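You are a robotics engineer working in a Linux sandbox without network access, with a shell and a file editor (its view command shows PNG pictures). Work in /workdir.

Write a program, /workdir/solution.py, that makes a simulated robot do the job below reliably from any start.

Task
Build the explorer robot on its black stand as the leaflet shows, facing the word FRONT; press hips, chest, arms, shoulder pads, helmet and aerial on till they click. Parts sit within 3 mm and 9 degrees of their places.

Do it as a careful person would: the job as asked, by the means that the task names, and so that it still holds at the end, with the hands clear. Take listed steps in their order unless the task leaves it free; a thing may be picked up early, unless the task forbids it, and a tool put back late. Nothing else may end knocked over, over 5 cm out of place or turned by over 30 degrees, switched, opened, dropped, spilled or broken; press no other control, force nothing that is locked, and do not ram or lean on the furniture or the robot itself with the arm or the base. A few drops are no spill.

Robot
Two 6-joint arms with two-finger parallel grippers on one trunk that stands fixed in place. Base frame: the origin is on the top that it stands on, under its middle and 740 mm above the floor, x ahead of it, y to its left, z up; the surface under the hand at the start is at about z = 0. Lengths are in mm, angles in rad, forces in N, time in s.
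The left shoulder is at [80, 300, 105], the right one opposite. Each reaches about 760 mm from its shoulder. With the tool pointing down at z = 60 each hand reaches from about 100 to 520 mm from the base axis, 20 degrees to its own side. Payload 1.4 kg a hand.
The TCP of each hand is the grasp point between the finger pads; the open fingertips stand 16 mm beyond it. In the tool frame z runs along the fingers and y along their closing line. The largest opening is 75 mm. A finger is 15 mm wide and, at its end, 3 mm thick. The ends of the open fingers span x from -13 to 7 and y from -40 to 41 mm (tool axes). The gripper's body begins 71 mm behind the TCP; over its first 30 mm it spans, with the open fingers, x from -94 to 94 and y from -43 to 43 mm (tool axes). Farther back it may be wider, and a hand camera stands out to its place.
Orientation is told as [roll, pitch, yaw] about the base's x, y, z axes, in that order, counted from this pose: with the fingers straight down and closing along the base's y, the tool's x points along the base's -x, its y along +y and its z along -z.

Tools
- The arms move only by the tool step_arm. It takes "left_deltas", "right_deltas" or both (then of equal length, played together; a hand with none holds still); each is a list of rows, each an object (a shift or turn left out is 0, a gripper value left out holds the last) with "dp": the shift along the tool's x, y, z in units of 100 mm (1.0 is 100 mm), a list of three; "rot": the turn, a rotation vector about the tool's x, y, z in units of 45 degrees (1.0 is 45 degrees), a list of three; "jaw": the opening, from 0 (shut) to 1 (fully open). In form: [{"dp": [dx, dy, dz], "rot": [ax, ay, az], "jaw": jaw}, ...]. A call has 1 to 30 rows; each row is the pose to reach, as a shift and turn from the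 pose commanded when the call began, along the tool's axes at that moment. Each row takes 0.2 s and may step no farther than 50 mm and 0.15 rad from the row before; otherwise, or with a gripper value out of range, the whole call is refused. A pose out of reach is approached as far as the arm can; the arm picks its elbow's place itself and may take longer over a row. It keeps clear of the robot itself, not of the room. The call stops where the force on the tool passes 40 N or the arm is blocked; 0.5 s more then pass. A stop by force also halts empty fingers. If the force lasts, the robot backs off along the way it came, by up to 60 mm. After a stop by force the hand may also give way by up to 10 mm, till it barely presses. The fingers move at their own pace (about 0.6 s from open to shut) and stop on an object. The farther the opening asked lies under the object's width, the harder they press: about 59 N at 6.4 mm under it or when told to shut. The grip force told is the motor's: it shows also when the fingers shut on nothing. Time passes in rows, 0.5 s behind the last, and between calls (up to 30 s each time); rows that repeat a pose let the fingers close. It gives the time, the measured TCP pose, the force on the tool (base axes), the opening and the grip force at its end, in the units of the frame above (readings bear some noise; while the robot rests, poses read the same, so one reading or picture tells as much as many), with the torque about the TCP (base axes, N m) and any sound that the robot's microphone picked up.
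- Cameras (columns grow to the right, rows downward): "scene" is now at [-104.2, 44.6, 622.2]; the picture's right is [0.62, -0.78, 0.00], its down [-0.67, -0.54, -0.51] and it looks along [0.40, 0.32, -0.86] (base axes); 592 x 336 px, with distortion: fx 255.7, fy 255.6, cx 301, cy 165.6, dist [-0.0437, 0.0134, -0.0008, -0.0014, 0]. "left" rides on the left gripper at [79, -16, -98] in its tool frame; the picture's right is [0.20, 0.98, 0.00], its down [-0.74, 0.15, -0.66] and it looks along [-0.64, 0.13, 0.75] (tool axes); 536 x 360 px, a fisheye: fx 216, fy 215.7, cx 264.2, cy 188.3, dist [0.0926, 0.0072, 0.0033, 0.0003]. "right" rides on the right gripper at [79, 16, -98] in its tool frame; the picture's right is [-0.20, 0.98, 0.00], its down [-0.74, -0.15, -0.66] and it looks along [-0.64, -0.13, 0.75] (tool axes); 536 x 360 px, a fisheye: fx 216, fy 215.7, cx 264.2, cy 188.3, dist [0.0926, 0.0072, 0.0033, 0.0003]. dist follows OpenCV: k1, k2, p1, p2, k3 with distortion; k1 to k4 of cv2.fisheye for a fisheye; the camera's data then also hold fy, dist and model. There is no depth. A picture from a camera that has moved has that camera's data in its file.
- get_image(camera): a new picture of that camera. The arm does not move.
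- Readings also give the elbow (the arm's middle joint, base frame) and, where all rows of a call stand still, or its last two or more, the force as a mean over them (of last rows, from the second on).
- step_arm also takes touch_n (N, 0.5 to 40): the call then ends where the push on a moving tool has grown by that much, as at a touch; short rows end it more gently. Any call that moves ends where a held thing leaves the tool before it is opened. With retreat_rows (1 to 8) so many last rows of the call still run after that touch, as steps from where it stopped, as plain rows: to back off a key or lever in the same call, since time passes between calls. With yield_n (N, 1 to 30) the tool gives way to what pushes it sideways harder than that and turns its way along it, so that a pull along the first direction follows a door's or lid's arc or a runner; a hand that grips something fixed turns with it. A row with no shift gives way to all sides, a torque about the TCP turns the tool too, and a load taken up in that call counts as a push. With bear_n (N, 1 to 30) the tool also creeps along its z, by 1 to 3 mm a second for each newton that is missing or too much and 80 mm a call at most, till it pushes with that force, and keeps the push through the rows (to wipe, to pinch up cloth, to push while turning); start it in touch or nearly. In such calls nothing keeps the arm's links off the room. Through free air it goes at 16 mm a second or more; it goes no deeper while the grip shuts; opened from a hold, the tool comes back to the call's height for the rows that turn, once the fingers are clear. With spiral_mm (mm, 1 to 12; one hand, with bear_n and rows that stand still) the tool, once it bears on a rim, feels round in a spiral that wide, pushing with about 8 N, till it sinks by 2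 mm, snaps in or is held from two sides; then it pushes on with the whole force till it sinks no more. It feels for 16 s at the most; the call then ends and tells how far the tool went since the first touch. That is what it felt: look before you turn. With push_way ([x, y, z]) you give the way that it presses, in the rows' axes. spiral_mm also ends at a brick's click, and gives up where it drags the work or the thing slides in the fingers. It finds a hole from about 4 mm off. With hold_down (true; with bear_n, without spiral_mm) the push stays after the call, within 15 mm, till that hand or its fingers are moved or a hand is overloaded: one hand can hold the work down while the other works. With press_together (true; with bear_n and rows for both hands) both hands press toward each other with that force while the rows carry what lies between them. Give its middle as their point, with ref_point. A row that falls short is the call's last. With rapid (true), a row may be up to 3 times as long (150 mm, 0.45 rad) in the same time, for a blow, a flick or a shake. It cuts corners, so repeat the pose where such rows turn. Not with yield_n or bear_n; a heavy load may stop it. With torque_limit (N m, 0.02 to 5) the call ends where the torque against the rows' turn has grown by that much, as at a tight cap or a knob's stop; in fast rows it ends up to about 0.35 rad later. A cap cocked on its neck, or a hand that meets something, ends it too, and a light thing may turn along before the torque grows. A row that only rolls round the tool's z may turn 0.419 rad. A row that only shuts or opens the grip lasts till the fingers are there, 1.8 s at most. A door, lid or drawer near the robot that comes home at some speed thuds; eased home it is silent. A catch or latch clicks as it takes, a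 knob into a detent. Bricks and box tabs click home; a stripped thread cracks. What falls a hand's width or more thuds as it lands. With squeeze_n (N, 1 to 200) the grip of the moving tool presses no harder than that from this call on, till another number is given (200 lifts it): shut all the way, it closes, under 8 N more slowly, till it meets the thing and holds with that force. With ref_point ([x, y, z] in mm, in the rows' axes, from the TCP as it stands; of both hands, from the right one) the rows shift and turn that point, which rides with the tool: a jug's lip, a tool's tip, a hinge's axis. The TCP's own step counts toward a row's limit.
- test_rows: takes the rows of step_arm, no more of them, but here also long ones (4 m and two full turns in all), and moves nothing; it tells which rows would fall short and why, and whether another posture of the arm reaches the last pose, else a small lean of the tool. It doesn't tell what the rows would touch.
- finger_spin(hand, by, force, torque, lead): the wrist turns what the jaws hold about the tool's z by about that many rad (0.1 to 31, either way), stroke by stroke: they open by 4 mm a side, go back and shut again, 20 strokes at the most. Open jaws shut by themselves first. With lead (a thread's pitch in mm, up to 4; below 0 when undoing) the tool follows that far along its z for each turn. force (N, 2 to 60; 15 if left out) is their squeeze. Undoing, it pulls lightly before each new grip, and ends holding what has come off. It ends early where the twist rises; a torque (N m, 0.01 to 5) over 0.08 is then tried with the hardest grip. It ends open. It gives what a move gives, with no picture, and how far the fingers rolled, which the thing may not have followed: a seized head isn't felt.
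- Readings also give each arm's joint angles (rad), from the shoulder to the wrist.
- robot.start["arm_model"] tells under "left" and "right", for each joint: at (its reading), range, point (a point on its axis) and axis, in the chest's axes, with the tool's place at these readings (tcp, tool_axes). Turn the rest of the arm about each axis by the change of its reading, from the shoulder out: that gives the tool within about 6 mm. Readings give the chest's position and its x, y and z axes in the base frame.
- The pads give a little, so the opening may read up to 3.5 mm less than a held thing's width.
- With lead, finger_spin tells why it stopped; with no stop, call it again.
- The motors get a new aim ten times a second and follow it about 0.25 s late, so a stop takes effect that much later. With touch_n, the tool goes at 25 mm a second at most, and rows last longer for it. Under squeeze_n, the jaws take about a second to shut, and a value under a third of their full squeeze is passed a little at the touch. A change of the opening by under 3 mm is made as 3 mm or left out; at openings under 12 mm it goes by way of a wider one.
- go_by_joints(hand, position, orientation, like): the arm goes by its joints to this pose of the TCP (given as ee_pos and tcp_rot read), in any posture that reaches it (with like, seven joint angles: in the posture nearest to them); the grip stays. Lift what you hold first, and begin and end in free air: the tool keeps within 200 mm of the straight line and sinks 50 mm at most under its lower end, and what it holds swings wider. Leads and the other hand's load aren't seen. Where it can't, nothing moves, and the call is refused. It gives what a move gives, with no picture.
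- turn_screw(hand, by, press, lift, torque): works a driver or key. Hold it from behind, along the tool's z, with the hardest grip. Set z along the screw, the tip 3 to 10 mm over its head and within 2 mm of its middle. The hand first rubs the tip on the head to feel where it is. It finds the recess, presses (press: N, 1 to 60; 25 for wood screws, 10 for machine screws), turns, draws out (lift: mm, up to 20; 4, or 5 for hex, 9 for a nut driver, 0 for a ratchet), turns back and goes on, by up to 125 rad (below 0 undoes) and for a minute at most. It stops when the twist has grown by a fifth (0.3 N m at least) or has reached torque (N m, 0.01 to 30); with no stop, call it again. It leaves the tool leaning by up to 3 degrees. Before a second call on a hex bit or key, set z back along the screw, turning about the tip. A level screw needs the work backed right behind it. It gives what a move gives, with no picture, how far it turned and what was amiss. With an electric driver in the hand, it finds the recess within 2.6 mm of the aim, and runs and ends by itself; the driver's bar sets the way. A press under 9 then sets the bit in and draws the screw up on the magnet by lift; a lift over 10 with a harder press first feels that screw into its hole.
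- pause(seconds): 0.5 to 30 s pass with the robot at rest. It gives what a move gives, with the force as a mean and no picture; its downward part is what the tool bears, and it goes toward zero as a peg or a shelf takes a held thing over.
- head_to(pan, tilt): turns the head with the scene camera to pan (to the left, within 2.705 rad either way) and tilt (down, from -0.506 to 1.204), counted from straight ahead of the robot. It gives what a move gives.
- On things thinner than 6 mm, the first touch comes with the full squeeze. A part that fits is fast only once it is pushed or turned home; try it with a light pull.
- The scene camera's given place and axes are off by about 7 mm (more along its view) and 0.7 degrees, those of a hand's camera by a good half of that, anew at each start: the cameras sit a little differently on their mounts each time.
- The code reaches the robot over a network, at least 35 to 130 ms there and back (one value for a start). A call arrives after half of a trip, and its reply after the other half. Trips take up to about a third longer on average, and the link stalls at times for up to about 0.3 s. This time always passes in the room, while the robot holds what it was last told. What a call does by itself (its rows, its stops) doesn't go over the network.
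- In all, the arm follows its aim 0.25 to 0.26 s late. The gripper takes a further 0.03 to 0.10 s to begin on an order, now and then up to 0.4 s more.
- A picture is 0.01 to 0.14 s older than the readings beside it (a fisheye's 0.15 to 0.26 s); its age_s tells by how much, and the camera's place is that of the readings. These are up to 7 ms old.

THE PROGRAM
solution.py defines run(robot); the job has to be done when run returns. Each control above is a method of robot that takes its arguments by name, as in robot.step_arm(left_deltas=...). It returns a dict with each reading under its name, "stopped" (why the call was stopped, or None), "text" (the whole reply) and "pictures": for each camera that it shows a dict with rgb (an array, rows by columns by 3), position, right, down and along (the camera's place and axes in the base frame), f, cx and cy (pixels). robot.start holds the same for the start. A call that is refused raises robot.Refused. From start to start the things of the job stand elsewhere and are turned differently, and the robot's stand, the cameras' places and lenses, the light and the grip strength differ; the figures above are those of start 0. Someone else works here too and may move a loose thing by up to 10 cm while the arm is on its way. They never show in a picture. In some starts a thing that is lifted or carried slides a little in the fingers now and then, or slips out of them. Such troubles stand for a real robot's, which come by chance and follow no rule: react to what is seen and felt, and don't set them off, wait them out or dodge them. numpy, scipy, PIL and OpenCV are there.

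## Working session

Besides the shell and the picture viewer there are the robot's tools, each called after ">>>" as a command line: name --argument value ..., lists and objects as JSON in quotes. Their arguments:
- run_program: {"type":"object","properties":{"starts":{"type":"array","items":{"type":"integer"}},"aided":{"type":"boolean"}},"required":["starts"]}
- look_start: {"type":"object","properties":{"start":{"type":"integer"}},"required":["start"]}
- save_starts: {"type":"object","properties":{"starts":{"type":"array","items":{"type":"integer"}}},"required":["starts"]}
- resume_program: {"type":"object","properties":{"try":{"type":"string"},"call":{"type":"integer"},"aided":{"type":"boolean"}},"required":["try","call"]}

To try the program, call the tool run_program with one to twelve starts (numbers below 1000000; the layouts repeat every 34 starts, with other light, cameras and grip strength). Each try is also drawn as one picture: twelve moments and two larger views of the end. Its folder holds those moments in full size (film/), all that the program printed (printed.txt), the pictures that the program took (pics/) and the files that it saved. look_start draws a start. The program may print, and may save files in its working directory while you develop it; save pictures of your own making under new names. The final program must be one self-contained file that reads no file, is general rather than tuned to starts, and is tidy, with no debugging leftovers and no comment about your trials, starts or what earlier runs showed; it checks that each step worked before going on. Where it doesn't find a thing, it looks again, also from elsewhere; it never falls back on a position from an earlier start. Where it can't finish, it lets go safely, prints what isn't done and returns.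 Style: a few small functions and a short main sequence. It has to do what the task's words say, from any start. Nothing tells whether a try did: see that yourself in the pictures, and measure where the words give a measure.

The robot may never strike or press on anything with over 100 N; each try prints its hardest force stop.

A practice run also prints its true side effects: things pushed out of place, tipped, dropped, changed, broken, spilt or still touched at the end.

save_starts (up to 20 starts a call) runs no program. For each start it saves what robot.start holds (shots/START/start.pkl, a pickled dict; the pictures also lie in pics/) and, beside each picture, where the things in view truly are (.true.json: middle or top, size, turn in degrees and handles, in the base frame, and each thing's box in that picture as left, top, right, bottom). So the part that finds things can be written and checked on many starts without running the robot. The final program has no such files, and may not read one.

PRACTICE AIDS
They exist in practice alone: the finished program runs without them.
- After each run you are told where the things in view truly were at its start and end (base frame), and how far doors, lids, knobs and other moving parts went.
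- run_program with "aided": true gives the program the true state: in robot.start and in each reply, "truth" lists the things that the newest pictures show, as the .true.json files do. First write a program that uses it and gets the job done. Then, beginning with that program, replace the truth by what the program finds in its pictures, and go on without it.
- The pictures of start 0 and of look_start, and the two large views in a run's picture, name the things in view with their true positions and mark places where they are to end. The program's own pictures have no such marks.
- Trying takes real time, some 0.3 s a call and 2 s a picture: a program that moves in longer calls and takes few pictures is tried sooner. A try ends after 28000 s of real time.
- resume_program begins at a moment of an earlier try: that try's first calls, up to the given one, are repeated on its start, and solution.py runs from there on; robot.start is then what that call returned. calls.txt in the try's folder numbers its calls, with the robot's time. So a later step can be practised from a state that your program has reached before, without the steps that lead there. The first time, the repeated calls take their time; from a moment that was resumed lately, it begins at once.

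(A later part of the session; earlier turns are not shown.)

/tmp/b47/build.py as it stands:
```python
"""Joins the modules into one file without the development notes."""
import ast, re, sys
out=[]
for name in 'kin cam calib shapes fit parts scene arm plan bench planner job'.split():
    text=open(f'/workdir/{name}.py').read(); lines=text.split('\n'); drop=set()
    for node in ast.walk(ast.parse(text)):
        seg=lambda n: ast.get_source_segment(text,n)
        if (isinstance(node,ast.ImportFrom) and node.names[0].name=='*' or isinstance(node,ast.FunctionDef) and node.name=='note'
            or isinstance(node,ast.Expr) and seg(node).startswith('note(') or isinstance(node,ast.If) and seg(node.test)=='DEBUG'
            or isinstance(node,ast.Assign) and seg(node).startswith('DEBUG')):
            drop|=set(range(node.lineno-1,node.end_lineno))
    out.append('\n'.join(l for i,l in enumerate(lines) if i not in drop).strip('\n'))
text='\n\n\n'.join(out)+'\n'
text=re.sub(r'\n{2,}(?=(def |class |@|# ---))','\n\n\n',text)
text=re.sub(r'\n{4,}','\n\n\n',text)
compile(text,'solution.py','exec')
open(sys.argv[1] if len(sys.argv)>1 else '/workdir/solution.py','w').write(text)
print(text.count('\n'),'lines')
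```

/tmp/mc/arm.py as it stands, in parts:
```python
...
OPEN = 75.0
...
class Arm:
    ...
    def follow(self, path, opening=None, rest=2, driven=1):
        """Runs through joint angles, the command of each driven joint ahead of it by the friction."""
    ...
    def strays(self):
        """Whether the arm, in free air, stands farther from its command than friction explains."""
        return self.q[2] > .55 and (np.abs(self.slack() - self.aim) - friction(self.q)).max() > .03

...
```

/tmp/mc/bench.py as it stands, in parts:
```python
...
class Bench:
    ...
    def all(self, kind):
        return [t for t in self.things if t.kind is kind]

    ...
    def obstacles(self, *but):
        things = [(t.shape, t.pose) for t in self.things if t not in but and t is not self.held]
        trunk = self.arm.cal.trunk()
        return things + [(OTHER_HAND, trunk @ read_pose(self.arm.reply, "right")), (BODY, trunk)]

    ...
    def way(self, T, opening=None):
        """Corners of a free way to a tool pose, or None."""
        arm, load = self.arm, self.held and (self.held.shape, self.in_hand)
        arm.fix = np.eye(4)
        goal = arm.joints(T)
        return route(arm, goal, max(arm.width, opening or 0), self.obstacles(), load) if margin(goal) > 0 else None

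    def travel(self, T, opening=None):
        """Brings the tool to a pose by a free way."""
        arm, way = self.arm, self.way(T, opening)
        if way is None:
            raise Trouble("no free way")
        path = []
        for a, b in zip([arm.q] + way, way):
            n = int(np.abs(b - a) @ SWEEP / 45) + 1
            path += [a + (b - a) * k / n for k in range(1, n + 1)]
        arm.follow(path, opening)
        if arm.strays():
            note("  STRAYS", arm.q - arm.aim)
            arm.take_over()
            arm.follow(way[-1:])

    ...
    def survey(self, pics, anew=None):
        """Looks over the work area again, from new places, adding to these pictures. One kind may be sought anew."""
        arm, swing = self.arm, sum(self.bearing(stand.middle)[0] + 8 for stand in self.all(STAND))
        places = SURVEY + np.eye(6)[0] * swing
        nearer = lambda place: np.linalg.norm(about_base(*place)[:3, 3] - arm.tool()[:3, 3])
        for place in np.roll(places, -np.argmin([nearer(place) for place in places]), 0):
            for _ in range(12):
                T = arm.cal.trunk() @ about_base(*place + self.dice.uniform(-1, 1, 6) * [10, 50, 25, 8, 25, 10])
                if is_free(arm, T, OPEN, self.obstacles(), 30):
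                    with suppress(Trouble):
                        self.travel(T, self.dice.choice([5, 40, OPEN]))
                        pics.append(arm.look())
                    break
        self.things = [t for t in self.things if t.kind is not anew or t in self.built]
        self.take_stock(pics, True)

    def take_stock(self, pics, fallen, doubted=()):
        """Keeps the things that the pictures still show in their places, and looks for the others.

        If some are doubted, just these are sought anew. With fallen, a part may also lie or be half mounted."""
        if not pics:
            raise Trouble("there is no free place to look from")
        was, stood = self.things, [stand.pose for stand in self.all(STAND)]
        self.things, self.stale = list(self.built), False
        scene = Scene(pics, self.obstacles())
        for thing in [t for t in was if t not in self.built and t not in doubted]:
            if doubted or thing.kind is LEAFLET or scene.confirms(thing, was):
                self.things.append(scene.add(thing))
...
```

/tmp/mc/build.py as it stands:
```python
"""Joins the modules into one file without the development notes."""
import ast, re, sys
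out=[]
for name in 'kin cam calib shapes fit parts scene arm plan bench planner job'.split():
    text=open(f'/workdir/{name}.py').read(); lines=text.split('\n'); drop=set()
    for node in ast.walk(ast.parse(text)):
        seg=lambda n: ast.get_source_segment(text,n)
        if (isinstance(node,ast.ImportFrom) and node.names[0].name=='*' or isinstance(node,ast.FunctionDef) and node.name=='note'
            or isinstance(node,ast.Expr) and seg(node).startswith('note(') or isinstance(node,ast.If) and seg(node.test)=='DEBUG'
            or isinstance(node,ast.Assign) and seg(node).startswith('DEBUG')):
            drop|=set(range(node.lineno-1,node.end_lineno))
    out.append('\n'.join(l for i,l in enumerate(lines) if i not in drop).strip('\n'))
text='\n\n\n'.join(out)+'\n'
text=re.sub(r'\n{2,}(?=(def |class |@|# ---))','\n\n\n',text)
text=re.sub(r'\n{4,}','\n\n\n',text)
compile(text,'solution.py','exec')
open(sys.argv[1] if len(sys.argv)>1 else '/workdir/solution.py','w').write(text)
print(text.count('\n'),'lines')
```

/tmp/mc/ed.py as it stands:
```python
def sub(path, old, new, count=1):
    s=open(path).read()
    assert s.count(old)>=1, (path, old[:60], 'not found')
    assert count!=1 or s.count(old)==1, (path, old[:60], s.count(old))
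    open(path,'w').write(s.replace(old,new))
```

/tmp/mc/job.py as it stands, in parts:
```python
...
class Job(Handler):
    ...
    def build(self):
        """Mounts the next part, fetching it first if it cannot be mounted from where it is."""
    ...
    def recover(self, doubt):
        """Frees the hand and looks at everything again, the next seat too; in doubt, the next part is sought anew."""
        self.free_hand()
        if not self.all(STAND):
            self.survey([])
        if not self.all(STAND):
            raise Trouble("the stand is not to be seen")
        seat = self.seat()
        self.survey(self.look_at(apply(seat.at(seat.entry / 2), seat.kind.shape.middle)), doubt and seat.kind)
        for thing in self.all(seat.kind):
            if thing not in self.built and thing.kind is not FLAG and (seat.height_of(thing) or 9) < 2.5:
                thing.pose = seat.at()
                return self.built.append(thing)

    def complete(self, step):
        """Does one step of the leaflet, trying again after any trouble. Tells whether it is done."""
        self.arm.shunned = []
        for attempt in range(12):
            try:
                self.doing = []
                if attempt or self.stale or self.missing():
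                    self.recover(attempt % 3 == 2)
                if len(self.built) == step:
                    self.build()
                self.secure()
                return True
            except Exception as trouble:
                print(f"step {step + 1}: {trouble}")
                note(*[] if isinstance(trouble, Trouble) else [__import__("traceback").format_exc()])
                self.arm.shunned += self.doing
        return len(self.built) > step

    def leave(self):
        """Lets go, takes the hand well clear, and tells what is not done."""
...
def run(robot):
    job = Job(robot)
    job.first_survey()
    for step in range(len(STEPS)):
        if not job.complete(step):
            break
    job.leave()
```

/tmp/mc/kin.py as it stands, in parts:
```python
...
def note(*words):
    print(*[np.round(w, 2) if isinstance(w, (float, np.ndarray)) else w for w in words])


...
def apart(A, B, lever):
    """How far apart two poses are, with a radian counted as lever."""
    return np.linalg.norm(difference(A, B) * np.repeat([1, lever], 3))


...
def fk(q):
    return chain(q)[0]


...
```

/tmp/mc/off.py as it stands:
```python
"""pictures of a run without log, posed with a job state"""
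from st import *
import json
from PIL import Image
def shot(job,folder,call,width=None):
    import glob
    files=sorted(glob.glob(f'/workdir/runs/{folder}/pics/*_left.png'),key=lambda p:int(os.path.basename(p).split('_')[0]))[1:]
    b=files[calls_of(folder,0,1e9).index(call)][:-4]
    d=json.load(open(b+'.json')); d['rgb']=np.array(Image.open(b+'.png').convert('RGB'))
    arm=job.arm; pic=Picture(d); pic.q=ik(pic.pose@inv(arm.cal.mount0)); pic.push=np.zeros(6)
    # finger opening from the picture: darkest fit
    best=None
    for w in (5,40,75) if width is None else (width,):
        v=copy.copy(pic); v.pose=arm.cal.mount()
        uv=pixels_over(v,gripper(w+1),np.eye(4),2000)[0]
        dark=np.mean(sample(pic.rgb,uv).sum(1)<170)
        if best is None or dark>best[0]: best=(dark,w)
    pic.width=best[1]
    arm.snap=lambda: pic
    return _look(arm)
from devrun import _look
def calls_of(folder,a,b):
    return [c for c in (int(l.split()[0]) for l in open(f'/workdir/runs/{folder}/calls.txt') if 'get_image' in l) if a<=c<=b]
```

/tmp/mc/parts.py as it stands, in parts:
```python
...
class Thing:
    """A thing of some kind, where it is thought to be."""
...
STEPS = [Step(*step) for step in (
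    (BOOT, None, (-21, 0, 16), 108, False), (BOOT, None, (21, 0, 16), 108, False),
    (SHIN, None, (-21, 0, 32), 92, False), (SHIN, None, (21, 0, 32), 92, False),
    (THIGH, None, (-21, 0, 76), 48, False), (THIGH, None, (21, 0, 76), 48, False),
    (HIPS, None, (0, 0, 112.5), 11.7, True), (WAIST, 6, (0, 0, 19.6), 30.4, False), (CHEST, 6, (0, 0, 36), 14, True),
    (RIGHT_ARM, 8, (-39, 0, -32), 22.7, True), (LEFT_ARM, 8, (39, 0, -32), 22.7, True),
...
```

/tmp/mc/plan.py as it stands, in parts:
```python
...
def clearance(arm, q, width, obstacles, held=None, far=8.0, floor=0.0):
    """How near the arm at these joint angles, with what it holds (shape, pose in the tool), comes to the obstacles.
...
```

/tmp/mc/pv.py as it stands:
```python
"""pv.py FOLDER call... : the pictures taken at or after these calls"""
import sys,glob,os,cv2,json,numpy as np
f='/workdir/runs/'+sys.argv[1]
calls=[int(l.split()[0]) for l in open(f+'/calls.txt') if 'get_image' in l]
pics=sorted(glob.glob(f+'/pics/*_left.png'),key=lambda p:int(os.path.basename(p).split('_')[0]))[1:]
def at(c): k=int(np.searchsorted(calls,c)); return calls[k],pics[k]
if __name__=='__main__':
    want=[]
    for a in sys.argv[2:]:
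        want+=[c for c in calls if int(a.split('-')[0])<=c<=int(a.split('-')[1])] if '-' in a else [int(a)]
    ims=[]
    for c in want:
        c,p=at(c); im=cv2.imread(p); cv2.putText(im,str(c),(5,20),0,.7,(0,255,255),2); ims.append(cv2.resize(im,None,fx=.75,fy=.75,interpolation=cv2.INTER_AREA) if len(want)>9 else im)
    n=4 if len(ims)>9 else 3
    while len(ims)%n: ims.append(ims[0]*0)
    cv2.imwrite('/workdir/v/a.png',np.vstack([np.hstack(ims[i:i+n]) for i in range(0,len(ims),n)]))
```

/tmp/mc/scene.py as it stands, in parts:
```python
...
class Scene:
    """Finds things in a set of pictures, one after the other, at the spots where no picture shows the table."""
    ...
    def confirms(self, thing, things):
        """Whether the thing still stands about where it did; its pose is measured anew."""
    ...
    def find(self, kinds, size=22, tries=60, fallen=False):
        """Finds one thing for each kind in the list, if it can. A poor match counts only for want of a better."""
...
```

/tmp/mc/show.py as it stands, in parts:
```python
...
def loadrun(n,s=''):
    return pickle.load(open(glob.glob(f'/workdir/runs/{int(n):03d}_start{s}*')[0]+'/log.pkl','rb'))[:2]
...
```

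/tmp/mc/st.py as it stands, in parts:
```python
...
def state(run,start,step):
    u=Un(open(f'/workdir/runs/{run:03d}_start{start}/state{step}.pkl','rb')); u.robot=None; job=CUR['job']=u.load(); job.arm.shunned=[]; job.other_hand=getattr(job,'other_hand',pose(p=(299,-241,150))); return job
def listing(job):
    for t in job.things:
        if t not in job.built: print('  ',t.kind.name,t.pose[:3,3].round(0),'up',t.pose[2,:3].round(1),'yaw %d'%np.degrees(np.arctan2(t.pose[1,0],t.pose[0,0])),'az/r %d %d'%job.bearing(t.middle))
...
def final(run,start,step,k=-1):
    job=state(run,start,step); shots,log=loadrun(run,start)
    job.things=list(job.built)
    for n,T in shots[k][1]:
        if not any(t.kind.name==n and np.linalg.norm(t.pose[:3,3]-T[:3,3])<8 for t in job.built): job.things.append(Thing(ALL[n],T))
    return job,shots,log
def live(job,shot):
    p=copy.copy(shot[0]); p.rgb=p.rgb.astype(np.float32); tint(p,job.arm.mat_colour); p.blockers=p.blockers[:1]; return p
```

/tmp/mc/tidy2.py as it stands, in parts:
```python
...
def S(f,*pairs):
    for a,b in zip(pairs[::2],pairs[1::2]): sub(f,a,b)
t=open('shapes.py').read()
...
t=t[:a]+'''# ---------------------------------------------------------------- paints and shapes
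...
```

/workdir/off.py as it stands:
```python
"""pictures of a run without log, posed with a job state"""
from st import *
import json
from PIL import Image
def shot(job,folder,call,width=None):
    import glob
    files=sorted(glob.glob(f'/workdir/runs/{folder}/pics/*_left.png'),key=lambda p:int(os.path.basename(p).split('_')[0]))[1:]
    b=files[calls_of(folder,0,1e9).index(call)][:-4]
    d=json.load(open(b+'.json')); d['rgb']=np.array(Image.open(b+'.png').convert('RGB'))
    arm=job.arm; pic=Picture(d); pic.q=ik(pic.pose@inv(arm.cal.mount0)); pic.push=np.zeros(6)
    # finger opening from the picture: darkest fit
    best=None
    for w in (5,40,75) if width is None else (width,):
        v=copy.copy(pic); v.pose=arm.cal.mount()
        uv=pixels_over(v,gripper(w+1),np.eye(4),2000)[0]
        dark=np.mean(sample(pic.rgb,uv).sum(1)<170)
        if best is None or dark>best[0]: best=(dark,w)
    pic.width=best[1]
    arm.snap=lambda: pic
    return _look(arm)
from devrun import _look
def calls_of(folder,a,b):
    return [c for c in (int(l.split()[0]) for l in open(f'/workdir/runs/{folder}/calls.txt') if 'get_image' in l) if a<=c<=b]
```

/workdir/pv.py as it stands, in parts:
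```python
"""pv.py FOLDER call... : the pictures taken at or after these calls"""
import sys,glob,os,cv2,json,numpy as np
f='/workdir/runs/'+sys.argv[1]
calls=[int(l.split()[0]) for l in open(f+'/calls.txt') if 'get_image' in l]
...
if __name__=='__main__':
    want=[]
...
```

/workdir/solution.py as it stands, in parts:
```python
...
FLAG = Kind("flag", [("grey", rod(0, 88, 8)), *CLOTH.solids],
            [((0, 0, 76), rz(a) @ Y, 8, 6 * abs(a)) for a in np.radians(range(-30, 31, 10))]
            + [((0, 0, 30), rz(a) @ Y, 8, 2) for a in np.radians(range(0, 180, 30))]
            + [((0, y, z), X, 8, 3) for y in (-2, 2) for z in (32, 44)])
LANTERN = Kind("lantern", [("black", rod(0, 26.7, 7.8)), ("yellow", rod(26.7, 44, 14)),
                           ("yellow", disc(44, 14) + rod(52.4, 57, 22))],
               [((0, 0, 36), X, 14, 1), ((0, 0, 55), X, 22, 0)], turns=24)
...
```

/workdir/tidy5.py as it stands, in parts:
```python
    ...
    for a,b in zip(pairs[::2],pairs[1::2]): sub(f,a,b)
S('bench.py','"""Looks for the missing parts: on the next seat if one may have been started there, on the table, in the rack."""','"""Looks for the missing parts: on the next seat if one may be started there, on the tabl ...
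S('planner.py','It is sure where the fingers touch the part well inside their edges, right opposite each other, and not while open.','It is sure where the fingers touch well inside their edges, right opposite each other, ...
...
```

View /workdir/v/a.png

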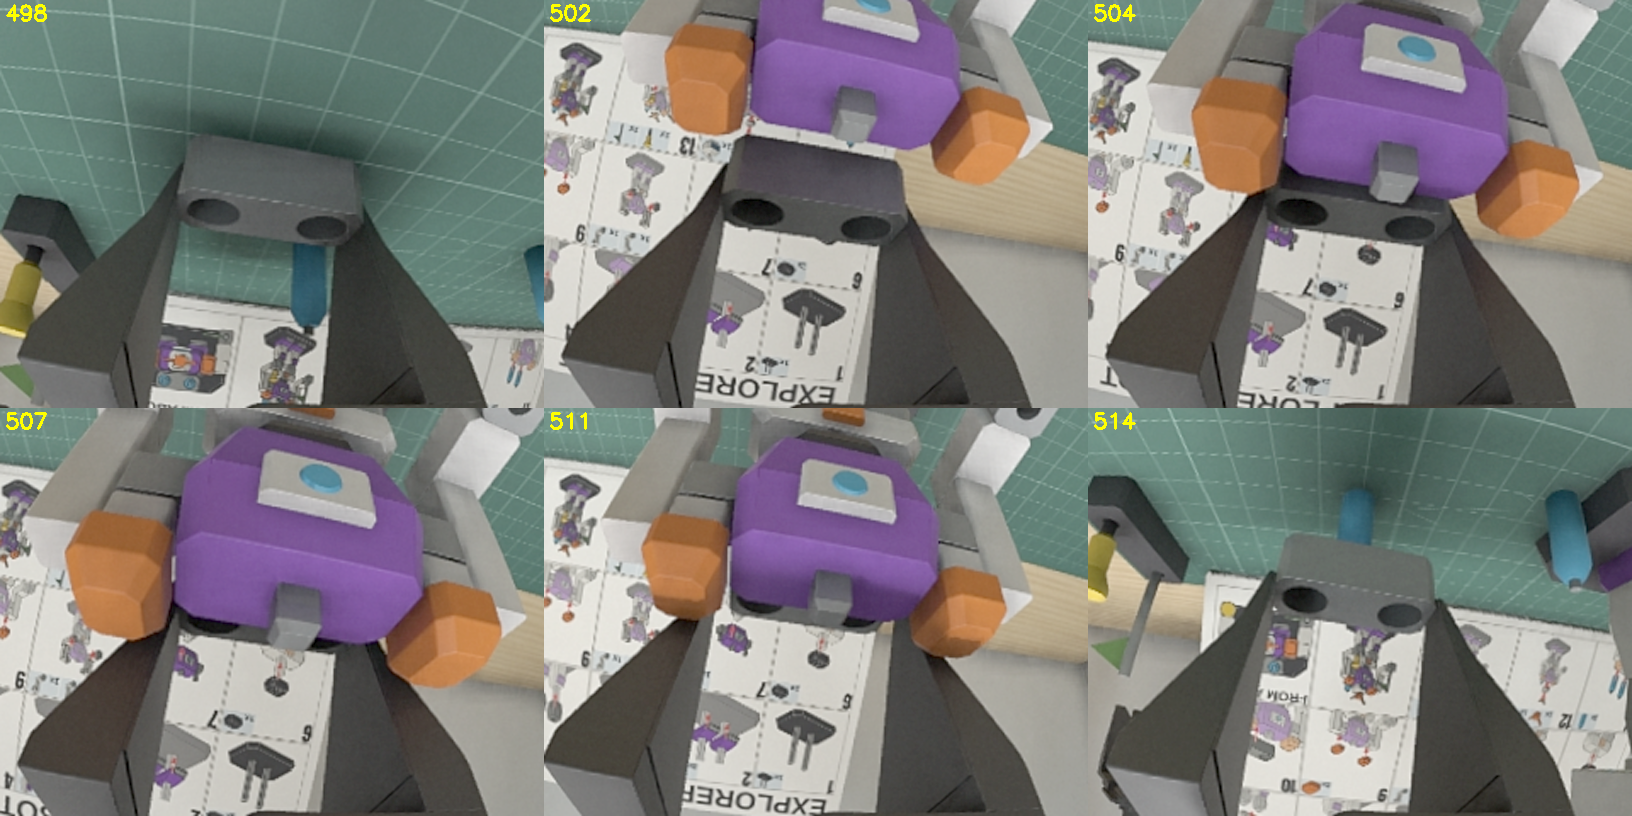

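```bash
cd /workdir; python3 pv.py 070_start752424 548-574 ; f=runs/070_start752424;  awk '$2>1340 && $2<1560 && $4=="get_image" {printf "%s:%s ", $1,$2}' $f/calls.txt; python3 pv.py 070_start752424 548 550 552 557 561 563 566 570 600 602 604 606 608 610 612 614 616 618 620 625; grep -n "def confirms" -A32 scene.py; grep -n "def find(" -A45 scene.py
```

```text
600:1358.0 604:1370.7 607:1379.2 610:1387.6 612:1391.0 614:1395.2 616:1399.8 618:1402.8 620:1408.1 622:1412.9 624:1417.9 626:1422.2 628:1426.5 632:1465.0 637:1472.0 641:1487.7 645:1493.2 647:1519.8 650:1523.6 654:1535.6 658:1541.1 660:1551.7 662:1558.5 165:    def confirms(self, thing, things):
166-        """Whether the thing still stands about where it did; its pose is measured anew."""
167-        twin, views = Thing(thing.kind, thing.pose), self.views_of(thing.middle)
168-        others = [(t.shape, t.pose) for t in things if t is not thing]
169-        quality = settle(twin, views, others, 5)[1] if views else 1
170-        if DEBUG: print('    confirm', thing.kind.name, round(quality, 3))
171-        if quality > .07:
172-            thing.pose = twin.pose
173-        return quality > .07
174-
175-    def find(self, kinds, size=22, tries=60, fallen=False):
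176-        """Finds one thing for each kind in the list, if it can. A poor match counts only for want of a better."""
177-        missing, found, doubtful = list(kinds), [], []
178-        for place in self.spots(size, tries if kinds else 0, fallen):
179-            views = self.views_of(place)
180-            tints = np.vstack([view.pic.tints[view.sees(place + [[0, 0, 0], [0, 0, 8]])[1]] for view in views])[:, None]
181-            likely = [kind for kind in dict.fromkeys(missing) if likeness(tints, kind.paints).max(1).mean() > .2]
182-            thing, quality = match(likely, place - self.HEIGHT * Z, views, self.known, size, fallen)
183-            if DEBUG: print('   ', place[:2], len(views), len(likely), thing and thing.kind.name, round(quality, 3))
184-            if quality > (.17 if fallen else .09):
185-                missing.remove(thing.kind)
186-                found.append(self.add(thing))
187-            elif quality > .05:
188-                doubtful.append((quality * min(len(views), 4), thing, views))
189-            if not missing:
190-                return found
191-        for _, thing, views in sorted(doubtful, key=lambda option: -option[0]):
192-            well_seen = len(views) > min(2, len(self.views) - 1)
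193-            if thing.kind in missing and well_seen and settle(thing, views, self.known, 4)[1] > .065:
194-                missing.remove(thing.kind)
195-                found.append(self.add(thing))
196-        return found
197-
175:    def find(self, kinds, size=22, tries=60, fallen=False):
176-        """Finds one thing for each kind in the list, if it can. A poor match counts only for want of a better."""
177-        missing, found, doubtful = list(kinds), [], []
178-        for place in self.spots(size, tries if kinds else 0, fallen):
179-            views = self.views_of(place)
180-            tints = np.vstack([view.pic.tints[view.sees(place + [[0, 0, 0], [0, 0, 8]])[1]] for view in views])[:, None]
181-            likely = [kind for kind in dict.fromkeys(missing) if likeness(tints, kind.paints).max(1).mean() > .2]
182-            thing, quality = match(likely, place - self.HEIGHT * Z, views, self.known, size, fallen)
183-            if DEBUG: print('   ', place[:2], len(views), len(likely), thing and thing.kind.name, round(quality, 3))
184-            if quality > (.17 if fallen else .09):
185-                missing.remove(thing.kind)
186-                found.append(self.add(thing))
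187-            elif quality > .05:
188-                doubtful.append((quality * min(len(views), 4), thing, views))
189-            if not missing:
190-                return found
191-        for _, thing, views in sorted(doubtful, key=lambda option: -option[0]):
192-            well_seen = len(views) > min(2, len(self.views) - 1)
193-            if thing.kind in missing and well_seen and settle(thing, views, self.known, 4)[1] > .065:
194-                missing.remove(thing.kind)
195-                found.append(self.add(thing))
196-        return found
197-
198-    def find_among(self, kind, poses):
199-        """Looks for a thing that can only have about one of these poses; a flag may face any way."""
200-        poses = [T @ pose(rz(yaw)) for T in poses for yaw in np.radians(range(0, 360, 15) if kind is FLAG else [0])]
201-        views = self.views_of(np.mean([apply(T, kind.shape.middle) for T in poses], 0))
202-        if not views:
203-            return []
204-        thing = Thing(kind, max(poses, key=lambda T: slid(kind.shape, T, views, 2, 1, 600)[0]))
205-        quality = settle(thing, views, self.known, 1)[1]
206-        if DEBUG: print('   ', kind.name, round(quality, 3))
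207-        return [self.add(thing)] if quality > .06 else []
208-
209-    def find_leaflet(self, stand):
210-        """The leaflet stands behind the stand: its foot is the straight edge of a wide unexplained patch."""
211-        filled = self.unexplained().astype(np.float32)
212-        inside = [(x, -84, 0) for x in range(-200, 201, 20)]
213-        outside = [(x, -108, 0) for x in range(-220, 221, 20)]
214-        outside += [(x, y, 0) for x in (-228, 228) for y in (-92, -86)] * 2
215-        shifts = np.array([(x, y, 0) for x in range(-200, 201, 6) for y in range(140, 380, 5)])
216-        best = []
217-        for turn_by in np.radians(range(-24, 25, 2)):
218-            at = lambda points: apply(stand.pose, shifts[:, None] + np.array(points) @ rz(turn_by).T)[..., :2]
219-            level = lambda points: sample(filled, (at(points) - self.cells[0, 0, :2]) / self.CELL).mean(1)
220-            score = level(inside) - level(outside)
```

View /workdir/v/a.png

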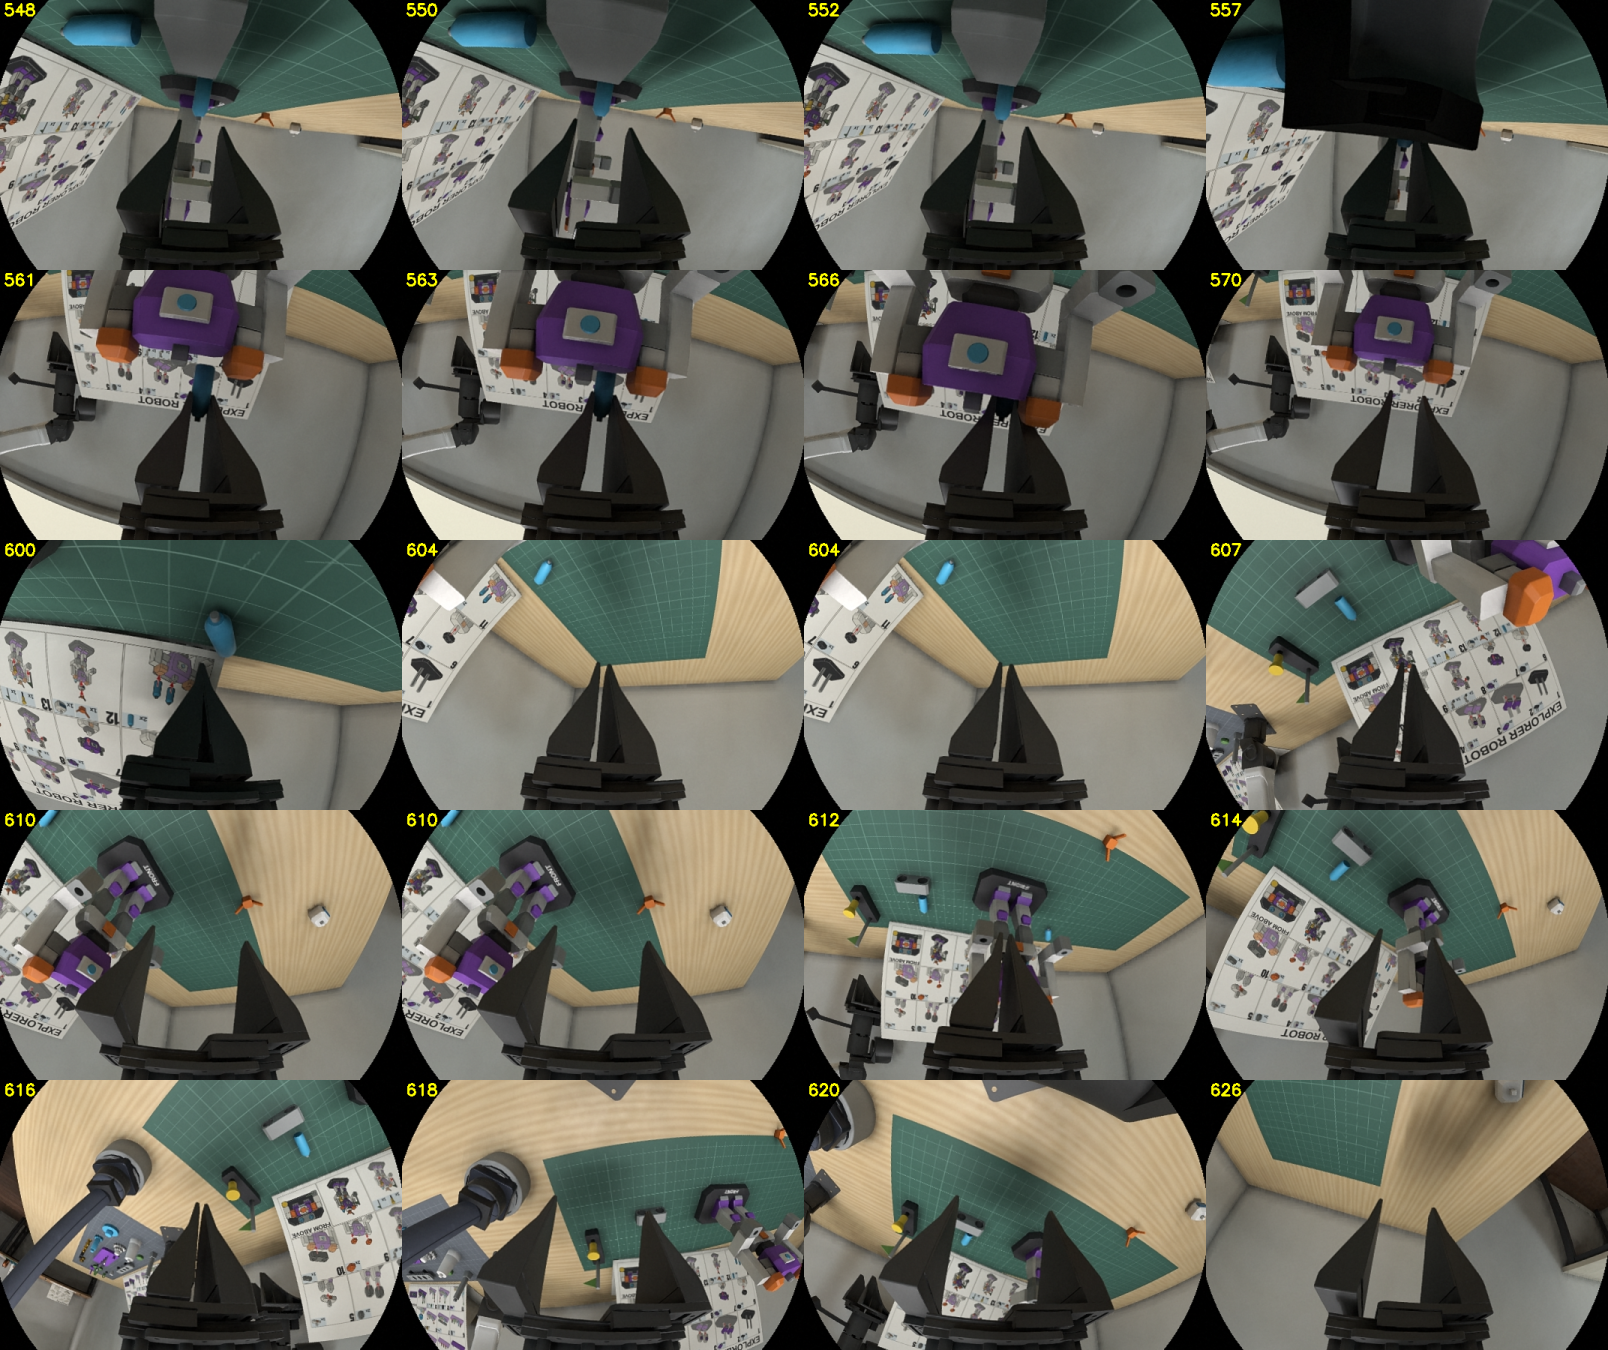

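```bash
cd /workdir; cat ed.py; grep -n "def apart" -A5 kin.py cam.py; sed -n 95,165p scene.py; cat replay.py; cat st.py; cat devrun.py | sed -n 1,200p
```

```text
def sub(path, old, new, count=1):
    s=open(path).read()
    assert s.count(old)>=1, (path, old[:60], 'not found')
    assert count!=1 or s.count(old)==1, (path, old[:60], s.count(old))
    open(path,'w').write(s.replace(old,new))
kin.py:84:def apart(A, B, lever):
kin.py-85-    """How far apart two poses are, with a radian counted as lever."""
kin.py-86-    return np.linalg.norm(difference(A, B) * np.repeat([1, lever], 3))
kin.py-87-
kin.py-88-
kin.py-89-def shifted(T, d):
    thing.pose, share, _ = refine(shape, T, pics, thing.freedom, others)
    gain, area = sum(view.gain(shape, thing.pose, most=1500)[:, 0] for view in views)
    return gain * (share + .3), gain / (area + 1) * share

def face(flag, views, span):
    """Turns a flag about its rod, by up to span degrees, to where the views show its cloth."""
    turned = lambda angle: flag.pose @ pose(rz(np.radians(angle)))
    gain = lambda angle: sum(view.gain(CLOTH, turned(angle))[0, 0] for view in views) - abs(angle) / 6
    flag.pose = turned(max(range(-span, span + 1, 4), key=gain))

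def in_the_way(known, shape, T, pics):
    """Those of the known shapes that may hide this one in the pictures."""
    way = np.vstack([np.linspace(pic.pose[:3, 3], apply(T, shape.middle), 20) for pic in pics])
    return [(other, U) for other, U in known if other is not BODY and other.gap(U, way).min() < shape.radius]

class Scene:
    """Finds things in a set of pictures, one after the other, at the spots where no picture shows the table."""
    CELL, HEIGHT = 3.0, 6.0

    def __init__(self, pics, known):
        self.known = list(known)
        self.views = [View(pic, known) for pic in pics]
        x, y = np.meshgrid(np.arange(0, 860, self.CELL), np.arange(-210, 960, self.CELL))
        self.cells = np.dstack([x, y, np.full_like(x, self.HEIGHT)])

    def add(self, thing):
        self.known.append((thing.shape, thing.pose))
        for view in self.views:
            view.cover(thing.shape, thing.pose)
        return thing

    def unexplained(self):
        """For each cell, how sure the pictures are that something unknown stands there."""
        sights = [(view, *view.sees(self.cells)) for view in self.views]
        filled = np.min([np.where(shown, 1 - view.explained[at], 1) for view, shown, at in sights], 0)
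        return filled * (sum(shown for _, shown, _ in sights) > (len(sights) > 3))

    def include(self, stand):
        """Lifts the cells under the stand's plate onto it."""
        self.cells[stand.shape.gap(stand.pose, self.cells) < 0, 2] += PLATE

    def off_table(self, closely):
        """The cells in and near the wide unexplained patches that run out of the map; if closely, bumps are spared."""
        width, rim = (cv2.getStructuringElement(cv2.MORPH_ELLIPSE, (n, n)) for n in ((21, 5) if closely else (7, 11)))
        patch = cv2.connectedComponents(cv2.morphologyEx(np.uint8(self.unexplained() > .55), cv2.MORPH_OPEN, width))[1]
        outer = np.setdiff1d(np.r_[patch[0], patch[-1], patch[:, -1]], [0])
        return cv2.dilate(np.uint8(np.isin(patch, outer)), rim) > 0

    def spots(self, size, count, to_edge):
        """The middles of unexplained patches of about this size, the clearest first; maybe up to the table's edge."""
        known, off = None, self.off_table(to_edge)
        untried = (np.linalg.norm(self.cells[..., :2] - BASE[:2], axis=-1) < 790) & ~off
        for _ in range(count):
            if known != len(self.known):
                known, filled = len(self.known), self.unexplained() * ~(off & to_edge)
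                inner, outer = (cv2.GaussianBlur(filled, (0, 0), blur / self.CELL) for blur in (size / 5, size + 25))
                clear = inner - 1.5 * outer
            if (clear * untried).max() < .15:
                return
            place = self.cells.reshape(-1, 3)[(clear * untried).argmax()]
            yield place
            if known == len(self.known):
                untried &= np.linalg.norm(self.cells - place, axis=-1) > 25

    def views_of(self, place):
        """The few views that show a place best."""
        around = place + np.array([[0, 0, 0], [12, 0, 10], [-12, 0, 10], [0, 12, 10], [0, -12, 10]])
        worth = [v.sees(around)[0].mean() ** 2 / np.linalg.norm(v.pic.pose[:3, 3] - place) for v in self.views]
        return [self.views[k] for k in np.argsort(worth)[:-7:-1] if worth[k] > 0]

    def confirms(self, thing, things):
"""replay.py FILE RUN START: runs a program against the logged replies of a try and checks that it makes the same calls."""
import sys, glob, json, pickle, time, importlib.util, io, os
import numpy as np
from PIL import Image
sys.path.insert(0,'/workdir')
path,run,start=sys.argv[1:4]
folder=f'/workdir/runs/{int(run):03d}_start{start}'
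class Any:
    def __init__(s,*a,**k): pass
    def __setstate__(s,d): pass
class U(pickle.Unpickler):
    def find_class(s,m,n): return Any if m in ('cam','shapes','parts','calib','kin','fit') else super().find_class(m,n)
log=U(open(folder+'/log.pkl','rb')).load()[1]
def picture(f): return dict(json.load(open(f[:-4]+'.json')),rgb=np.array(Image.open(f).convert('RGB')))
pics=sorted(glob.glob(folder+'/pics/*_left.png'),key=lambda f:int(os.path.basename(f).split('_')[0]))
def flat(v):
    if isinstance(v,dict): return [x for k in sorted(v) for x in flat(v[k])]
    if isinstance(v,(list,tuple)): return [x for u in v for x in flat(u)]
    return [] if isinstance(v,str) else [float(v)]
class Diverged(BaseException): pass
class Robot:
    class Refused(Exception): pass
    def __init__(s):
        s.n=0; s.p=1; k=log[0][1]
        s.start=dict(log[0][2],left_ee_pos=np.round(k['position'],1).tolist(),left_tcp_rot=np.round(k['orientation'],3).tolist(),pictures={'left':picture(pics[0])})
    def __getattr__(s,name):
        def call(**kw):
            if s.n>=len(log): raise Diverged('log ends')
            was,args,reply=log[s.n]; a,b=flat(kw),flat(args); s.n+=1
            if abs(len(a)-len(b))==7: a,b=a[-7:],b[-7:]; print('rows differ',s.n)
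            if was!=name or len(a)!=len(b) or (a and np.abs(np.subtract(a,b)).max()>float(os.environ.get('TOL',1e-4))):
                raise Diverged(f'call {s.n}: {name} vs {was}, {len(a)} vs {len(b)}', len(a)==len(b) and a and np.abs(np.subtract(a,b)).max())
            if name=='get_image': s.p+=1; return dict(reply,pictures={'left':picture(pics[s.p-1])})
            return reply
        return call
spec=importlib.util.spec_from_file_location('prog',path); m=importlib.util.module_from_spec(spec); sys.modules['prog']=m; spec.loader.exec_module(m)
r=Robot()
try: m.run(r); print(run,start,'same',r.n,'of',len(log),'cpu %d'%time.process_time())
except Diverged as e:
    import traceback; print(run,start,'DIVERGED',e,'of',len(log),[f.name for f in traceback.extract_tb(e.__traceback__)][2:])
from show import *
def state(run,start,step):
    u=Un(open(f'/workdir/runs/{run:03d}_start{start}/state{step}.pkl','rb')); u.robot=None; job=CUR['job']=u.load(); job.arm.shunned=[]; job.other_hand=getattr(job,'other_hand',pose(p=(299,-241,150))); return job
def listing(job):
    for t in job.things:
        if t not in job.built: print('  ',t.kind.name,t.pose[:3,3].round(0),'up',t.pose[2,:3].round(1),'yaw %d'%np.degrees(np.arctan2(t.pose[1,0],t.pose[0,0])),'az/r %d %d'%job.bearing(t.middle))
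lean=lambda T:round(np.degrees(np.arctan2(-T[2,0],-T[2,2])))
def tellplan(p,T=None): print(p and ('cost %.1f w %d'%(p.cost,p.width),p.goal is not None and p.goal[:3,3].round(),p.first[:3,3].round()))
def final(run,start,step,k=-1):
    job=state(run,start,step); shots,log=loadrun(run,start)
    job.things=list(job.built)
    for n,T in shots[k][1]:
        if not any(t.kind.name==n and np.linalg.norm(t.pose[:3,3]-T[:3,3])<8 for t in job.built): job.things.append(Thing(ALL[n],T))
    return job,shots,log
def live(job,shot):
    p=copy.copy(shot[0]); p.rgb=p.rgb.astype(np.float32); tint(p,job.arm.mat_colour); p.blockers=p.blockers[:1]; return p
import sys, os, json, pickle, time, traceback
sys.path.insert(0,'/workdir')
from job import *
np.set_printoptions(precision=2,suppress=True,linewidth=200)
KINDS={'purple boot':BOOT,'white shin':SHIN,'grey thigh':THIGH,'black waist':WAIST,'blue air tank':TANK,'grey backpack':BACKPACK,'flag':FLAG,'yellow lantern':LANTERN,
 'white hip block':HIPS,'purple chest':CHEST,'orange shoulder pad':PAD,'white helmet':HELMET,'orange aerial':AERIAL,'figure stand':STAND}
LEAF=LEAFLET
def from_truth(n):
    out=[]
    for t in json.load(open(f'/workdir/runs/007_start{n}/truth.json')):
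        k=KINDS.get(t['name'])
        if t['name']=='white arm': k=LEFT_ARM if t['centre'][0]<330 else RIGHT_ARM
        yaw=t['yaw']
        if k is None and t['name']!='leaflet': continue
        if t['name']=='leaflet': k=LEAF; yaw=t['yaw']
        R=rz(np.radians(yaw)); T=pose(R,np.array(t['centre'])-R@k.shape.middle); T[2,3]=t['foot_top_z'][0]
        out.append(Thing(k,T))
        if k is LANTERN: out.append(Thing(RACK,pose(R,[*(np.array(t['centre'])+R@[0,32,0])[:2],0])))
    return out
class Logger:
    def __init__(s,robot): s.r=robot; s.Refused=robot.Refused; s.start=robot.start; s.log=[]
    def __getattr__(s,name):
        f=getattr(s.r,name)
        def g(**kw):
            r=f(**kw); s.log.append((name,kw,{k:v for k,v in r.items() if k!='pictures'})); return r
        return g
ALL={k.name:k for k in list(globals().values()) if isinstance(k,Kind)}
class Pk(pickle.Pickler):
    def persistent_id(s,o):
        if isinstance(o,Kind): return ('k',o.name)
        if isinstance(o,Shape):
            for k in ALL.values():
                if k.shape is o: return ('s',k.name)
        if isinstance(o,Logger): return ('r',0)
Job.brink=np.zeros((0,3)); Job.known_pinches={}; Job.nudged=False; Job.mended=Job.given_up=0; Job.doing=[]
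class Un(pickle.Unpickler):
    def persistent_load(s,i): return s.robot if i[0]=='r' else ALL[i[1]] if i[0]=='k' else ALL[i[1]].shape
SHOTS=[]; CUR={}; T0=time.time()
_look=Arm.look
def logged(self):
    job=CUR['job']; p=_look(self); c=copy.copy(p); c.rgb=p.rgb.astype(np.uint8); c.tints=None
    SHOTS.append((c,[(t.kind.name,t.pose.copy()) for t in job.things],job.held and job.held.kind.name,job.in_hand,len(job.arm.robot.log))); return p
Arm.look=logged
def save_state(job,step):
    Pk(open(f'state{step}.pkl','wb')).dump(job); print('%d %s (call %d) wall %d cpu %d'%(step,STEPS[step][0].name,len(job.arm.robot.log)+CUR.get('base',0),time.time()-T0,time.process_time()))
def resume(robot,run,step,base):
    start=os.getcwd().split('_')[-1]
    u=Un(open(f'/workdir/runs/{run:03d}_{start}/state{step}.pkl','rb')); u.robot=Logger(robot); job=CUR['job']=u.load(); CUR['base']=base; return job
def setup(robot):
    job=CUR['job']=Job(Logger(robot))
    job.first_survey()
    return job
def gauge(job,truth):
    t=next(t for t in truth if t['name']=='figure stand'); R=rz(np.radians(t['yaw'])); T=pose(R,np.array(t['centre'])-R@STAND.shape.middle); T[2,3]=0
    return T@inv(job.all(STAND)[0].pose)
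def drive(robot,first=0,last=20,res=None):
    go(resume(robot,*res) if res else setup(robot),first,last)
def go(job,first,last):
    try:
        for step in range(first,last):
            save_state(job,step)
            if not job.complete(step): break
        if last==20: job.leave()
    except Exception: traceback.print_exc(file=sys.stdout)
    finish(job); print(' '*1500)
def finish(job):
    pickle.dump((SHOTS,job.arm.robot.log),open('log.pkl','wb'))
```

```bash
cd /workdir; python3 - <<'E'
from ed import sub
sub('bench.py','''        """Brings the tool to a pose by a free way."""''','''        """Brings the tool to a pose by a free way. The fingers narrow only when they have left things behind."""''')
sub('bench.py','''        arm.follow(path, opening)
        if arm.strays():''','''        if opening is not None and opening < arm.width and clearance(arm, arm.q, opening, self.obstacles(), far=13) < 12:
            away = next((k for k, q in enumerate(path) if apart(fk(q), fk(arm.q), 0) > 35), len(path) - 1)
            note("  narrows late", away, len(path))
            arm.follow(path[:away + 1], rest=0)
            path = path[away + 1:] or path[-1:]
        arm.follow(path, opening)
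        if arm.strays():''')
sub('bench.py','''        self.take_stock(pics, True)

    def take_stock''','''        self.take_stock(pics, True)
        if self.built:
            self.review(pics, self.built[-1])

    def review(self, pics, last):
        """If the part last mounted is gone from the figure and clearly lies on the table, it is loose again."""
        scene, rest = Scene(pics, self.obstacles(last)), [t for t in self.things if t is not last]
        if not scene.confirms(Thing(last.kind, last.pose), rest):
            for thing in scene.find([last.kind], 16, 12, True, True):
                print(f"the {last.kind.name} has come off the figure")
                self.things, self.built = rest + [thing], self.built[:-1]

    def take_stock''')
sub('scene.py','''    def find(self, kinds, size=22, tries=60, fallen=False):
        """Finds one thing for each kind in the list, if it can. A poor match counts only for want of a better."""''',
'''    def find(self, kinds, size=22, tries=60, fallen=False, sure=False):
        """Finds one thing for each kind in the list, if it can. Unless it must be sure, a poor match does at need."""''')
sub('scene.py','''            elif quality > .05:
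                doubtful''','''            elif quality > .05 and not sure:
                doubtful''')
sub('job.py','''doubt and seat.kind)
        for thing in self.all(seat.kind):''','''doubt and seat.kind)
        seat = self.seat()
        for thing in self.all(seat.kind):''')
sub('job.py','''                if len(self.built) == step:
                    self.build()''','''                if len(self.built) <= step:
                    self.build()''')
sub('job.py','''        """Does one step of the leaflet, trying again after any trouble. Tells whether it is done."""''','''        """Mounts the part of a step, or an earlier one that has come off, trying again after any trouble.

        Tells whether that is done."""''')
sub('job.py','''    for step in range(len(STEPS)):
        if not job.complete(step):
            break
    job.leave()''','''    for _ in range(2 * len(STEPS)):
        if len(job.built) == len(STEPS) or not job.complete(len(job.built)):
            break
    job.leave()''')
E
awk 'length>120' bench.py scene.py job.py | grep -v note; grep -n "survey(" job.py planner.py bench.py
cat > t217.py <<'E'
"""review() on logged surveys: a run of >=10 pictures without a held part"""
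from st import *
import glob
for spec in sys.argv[1:]:
    run,start=map(int,spec.split(':'))
    shots,log=loadrun(run,start)
    calls={}
    for l in open(f'/workdir/runs/{run:03d}_start{start}/printed.txt'):
        if '(call ' in l and l[0].isdigit(): calls[int(l.split()[0])]=int(l.split('(call ')[1].split(')')[0])
    k=0
    while k<len(shots):
        j=k
        while j+1<len(shots) and shots[j+1][2] is None and shots[j+1][4]-shots[j][4]<=3 and shots[j][2] is None: j+=1
        if j-k>=10:
            step=max([s for s,c in calls.items() if c<=shots[k][4]],default=0)
            if step>0 and os.path.exists(f'/workdir/runs/{run:03d}_start{start}/state{step}.pkl'):
                job,_,_=final(run,start,step,min(j+1,len(shots)-1))
                pics=[live(job,s) for s in shots[k+1:j]]
                n=len(job.built); t=time.time()
                print(spec,'step',step,'pics',len(pics),job.built[-1].kind.name); job.review(pics,job.built[-1]); print('   ->',n,len(job.built),'%.1fs'%(time.time()-t),flush=True)
        k=j+1
E
ls -d runs/06[0-8]*/ | while read d; do test -f $d/log.pkl && echo -n "$d($(grep -c '^step' $d/printed.txt)) "; done; grep -n DEBUG base.py kin.py | head -3
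```

```text
        if opening is not None and opening < arm.width and clearance(arm, arm.q, opening, self.obstacles(), far=13) < 12:
job.py:282:        self.survey([], LEAFLET)
job.py:552:            self.survey([])
job.py:556:        self.survey(self.look_at(apply(seat.at(seat.entry / 2), seat.kind.shape.middle)), doubt and seat.kind)
job.py:601:    job.first_survey()
bench.py:118:    def first_survey(self):
bench.py:128:    def survey(self, pics, anew=None):
runs/060_start56/(10) runs/060_start57/(2) runs/060_start58/(1) runs/060_start59/(1) runs/060_start60/(11) runs/060_start66/(2) runs/062_start56/(0) runs/063_start111/(0) runs/063_start34/(0) runs/063_start43/(0) runs/063_start62/(0) runs/063_start77/(0) runs/064_start60/(0) runs/065_start56/(0) runs/066_start145/(2) runs/066_start47/(3) runs/066_start68/(0) runs/068_start210926/(1) 
```

```bash
cd /workdir; sed -i 's/if opening is not None and opening < arm.width and clearance(arm, arm.q, opening, self.obstacles(), far=13) < 12:/if opening not in (None, OPEN) and clearance(arm, arm.q, opening, self.obstacles(), far=13) < 12:/' bench.py; python3 - <<'E'
from ed import sub
sub('bench.py','''        if opening not in (None, OPEN) and clearance(arm, arm.q, opening, self.obstacles(), far=13) < 12:''','''        narrows = opening is not None and opening < arm.width
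        if narrows and clearance(arm, arm.q, opening, self.obstacles(), far=13) < 12:''')
E
grep -rn "^DEBUG\|DEBUG *=" *.py | grep -v "^t[0-9]\|solution" | head -3; sed -i 's/^from st import \*/from st import *\nimport scene as S; S.DEBUG=True/' t217.py; (timeout 100 python3 t217.py 60:56 66:145 66:47 > /tmp/a.txt 2>&1 &  timeout 100 python3 t217.py 60:60 60:57 60:66 68:210926 > /tmp/b.txt 2>&1; wait); cat /tmp/a.txt /tmp/b.txt | cut -c1-150
```

```text
rp.py:23:    scene.DEBUG='-d' in sys.argv
scene.py:230:DEBUG = False
60:56 step 6 pics 15 thigh
    confirm thigh 0.167
   -> 6 6 14.1s
60:56 step 6 pics 31 thigh
    confirm thigh 0.125
   -> 6 6 24.3s
60:56 step 6 pics 18 thigh
    confirm thigh 0.129
   -> 6 6 12.7s
60:56 step 6 pics 65 thigh
    confirm thigh 0.13
   -> 6 6 37.5s
60:56 step 6 pics 18 thigh
    confirm thigh 0.121
   -> 6 6 7.3s
60:60 step 6 pics 15 thigh
    confirm thigh 0.127
   -> 6 6 12.6s
60:57 step 6 pics 11 thigh
    confirm thigh 0.116
   -> 6 6 8.3s
60:57 step 10 pics 13 right arm
    confirm right arm 0.168
   -> 10 10 9.6s
60:66 step 6 pics 15 thigh
    confirm thigh 0.109
   -> 6 6 12.9s
60:66 step 6 pics 14 thigh
    confirm thigh 0.099
   -> 6 6 10.5s
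68:210926 step 6 pics 13 thigh
    confirm thigh 0.115
   -> 6 6 10.6s
```

```bash
cd /workdir; cat > t218.py <<'E'
from off import *
import scene as S; S.DEBUG=True
job=state(68,210926,14)
pics=[shot(job,'070_start752424',c) for c in calls_of('070_start752424',518,544)]
job.things=[t for t in job.things if t in job.built or not t.kind.grips or t.kind in (FLAG,LANTERN)]
job.take_stock(pics,True); listing(job)
job.review(pics,job.built[-1]); print(len(job.built)); listing(job)
E
timeout 200 python3 t218.py 2>&1 | tail -42 | cut -c1-200 & python3 build.py; wait; python3 -c "import solution"; awk 'length>120' solution.py
```

```text
2603 lines
```

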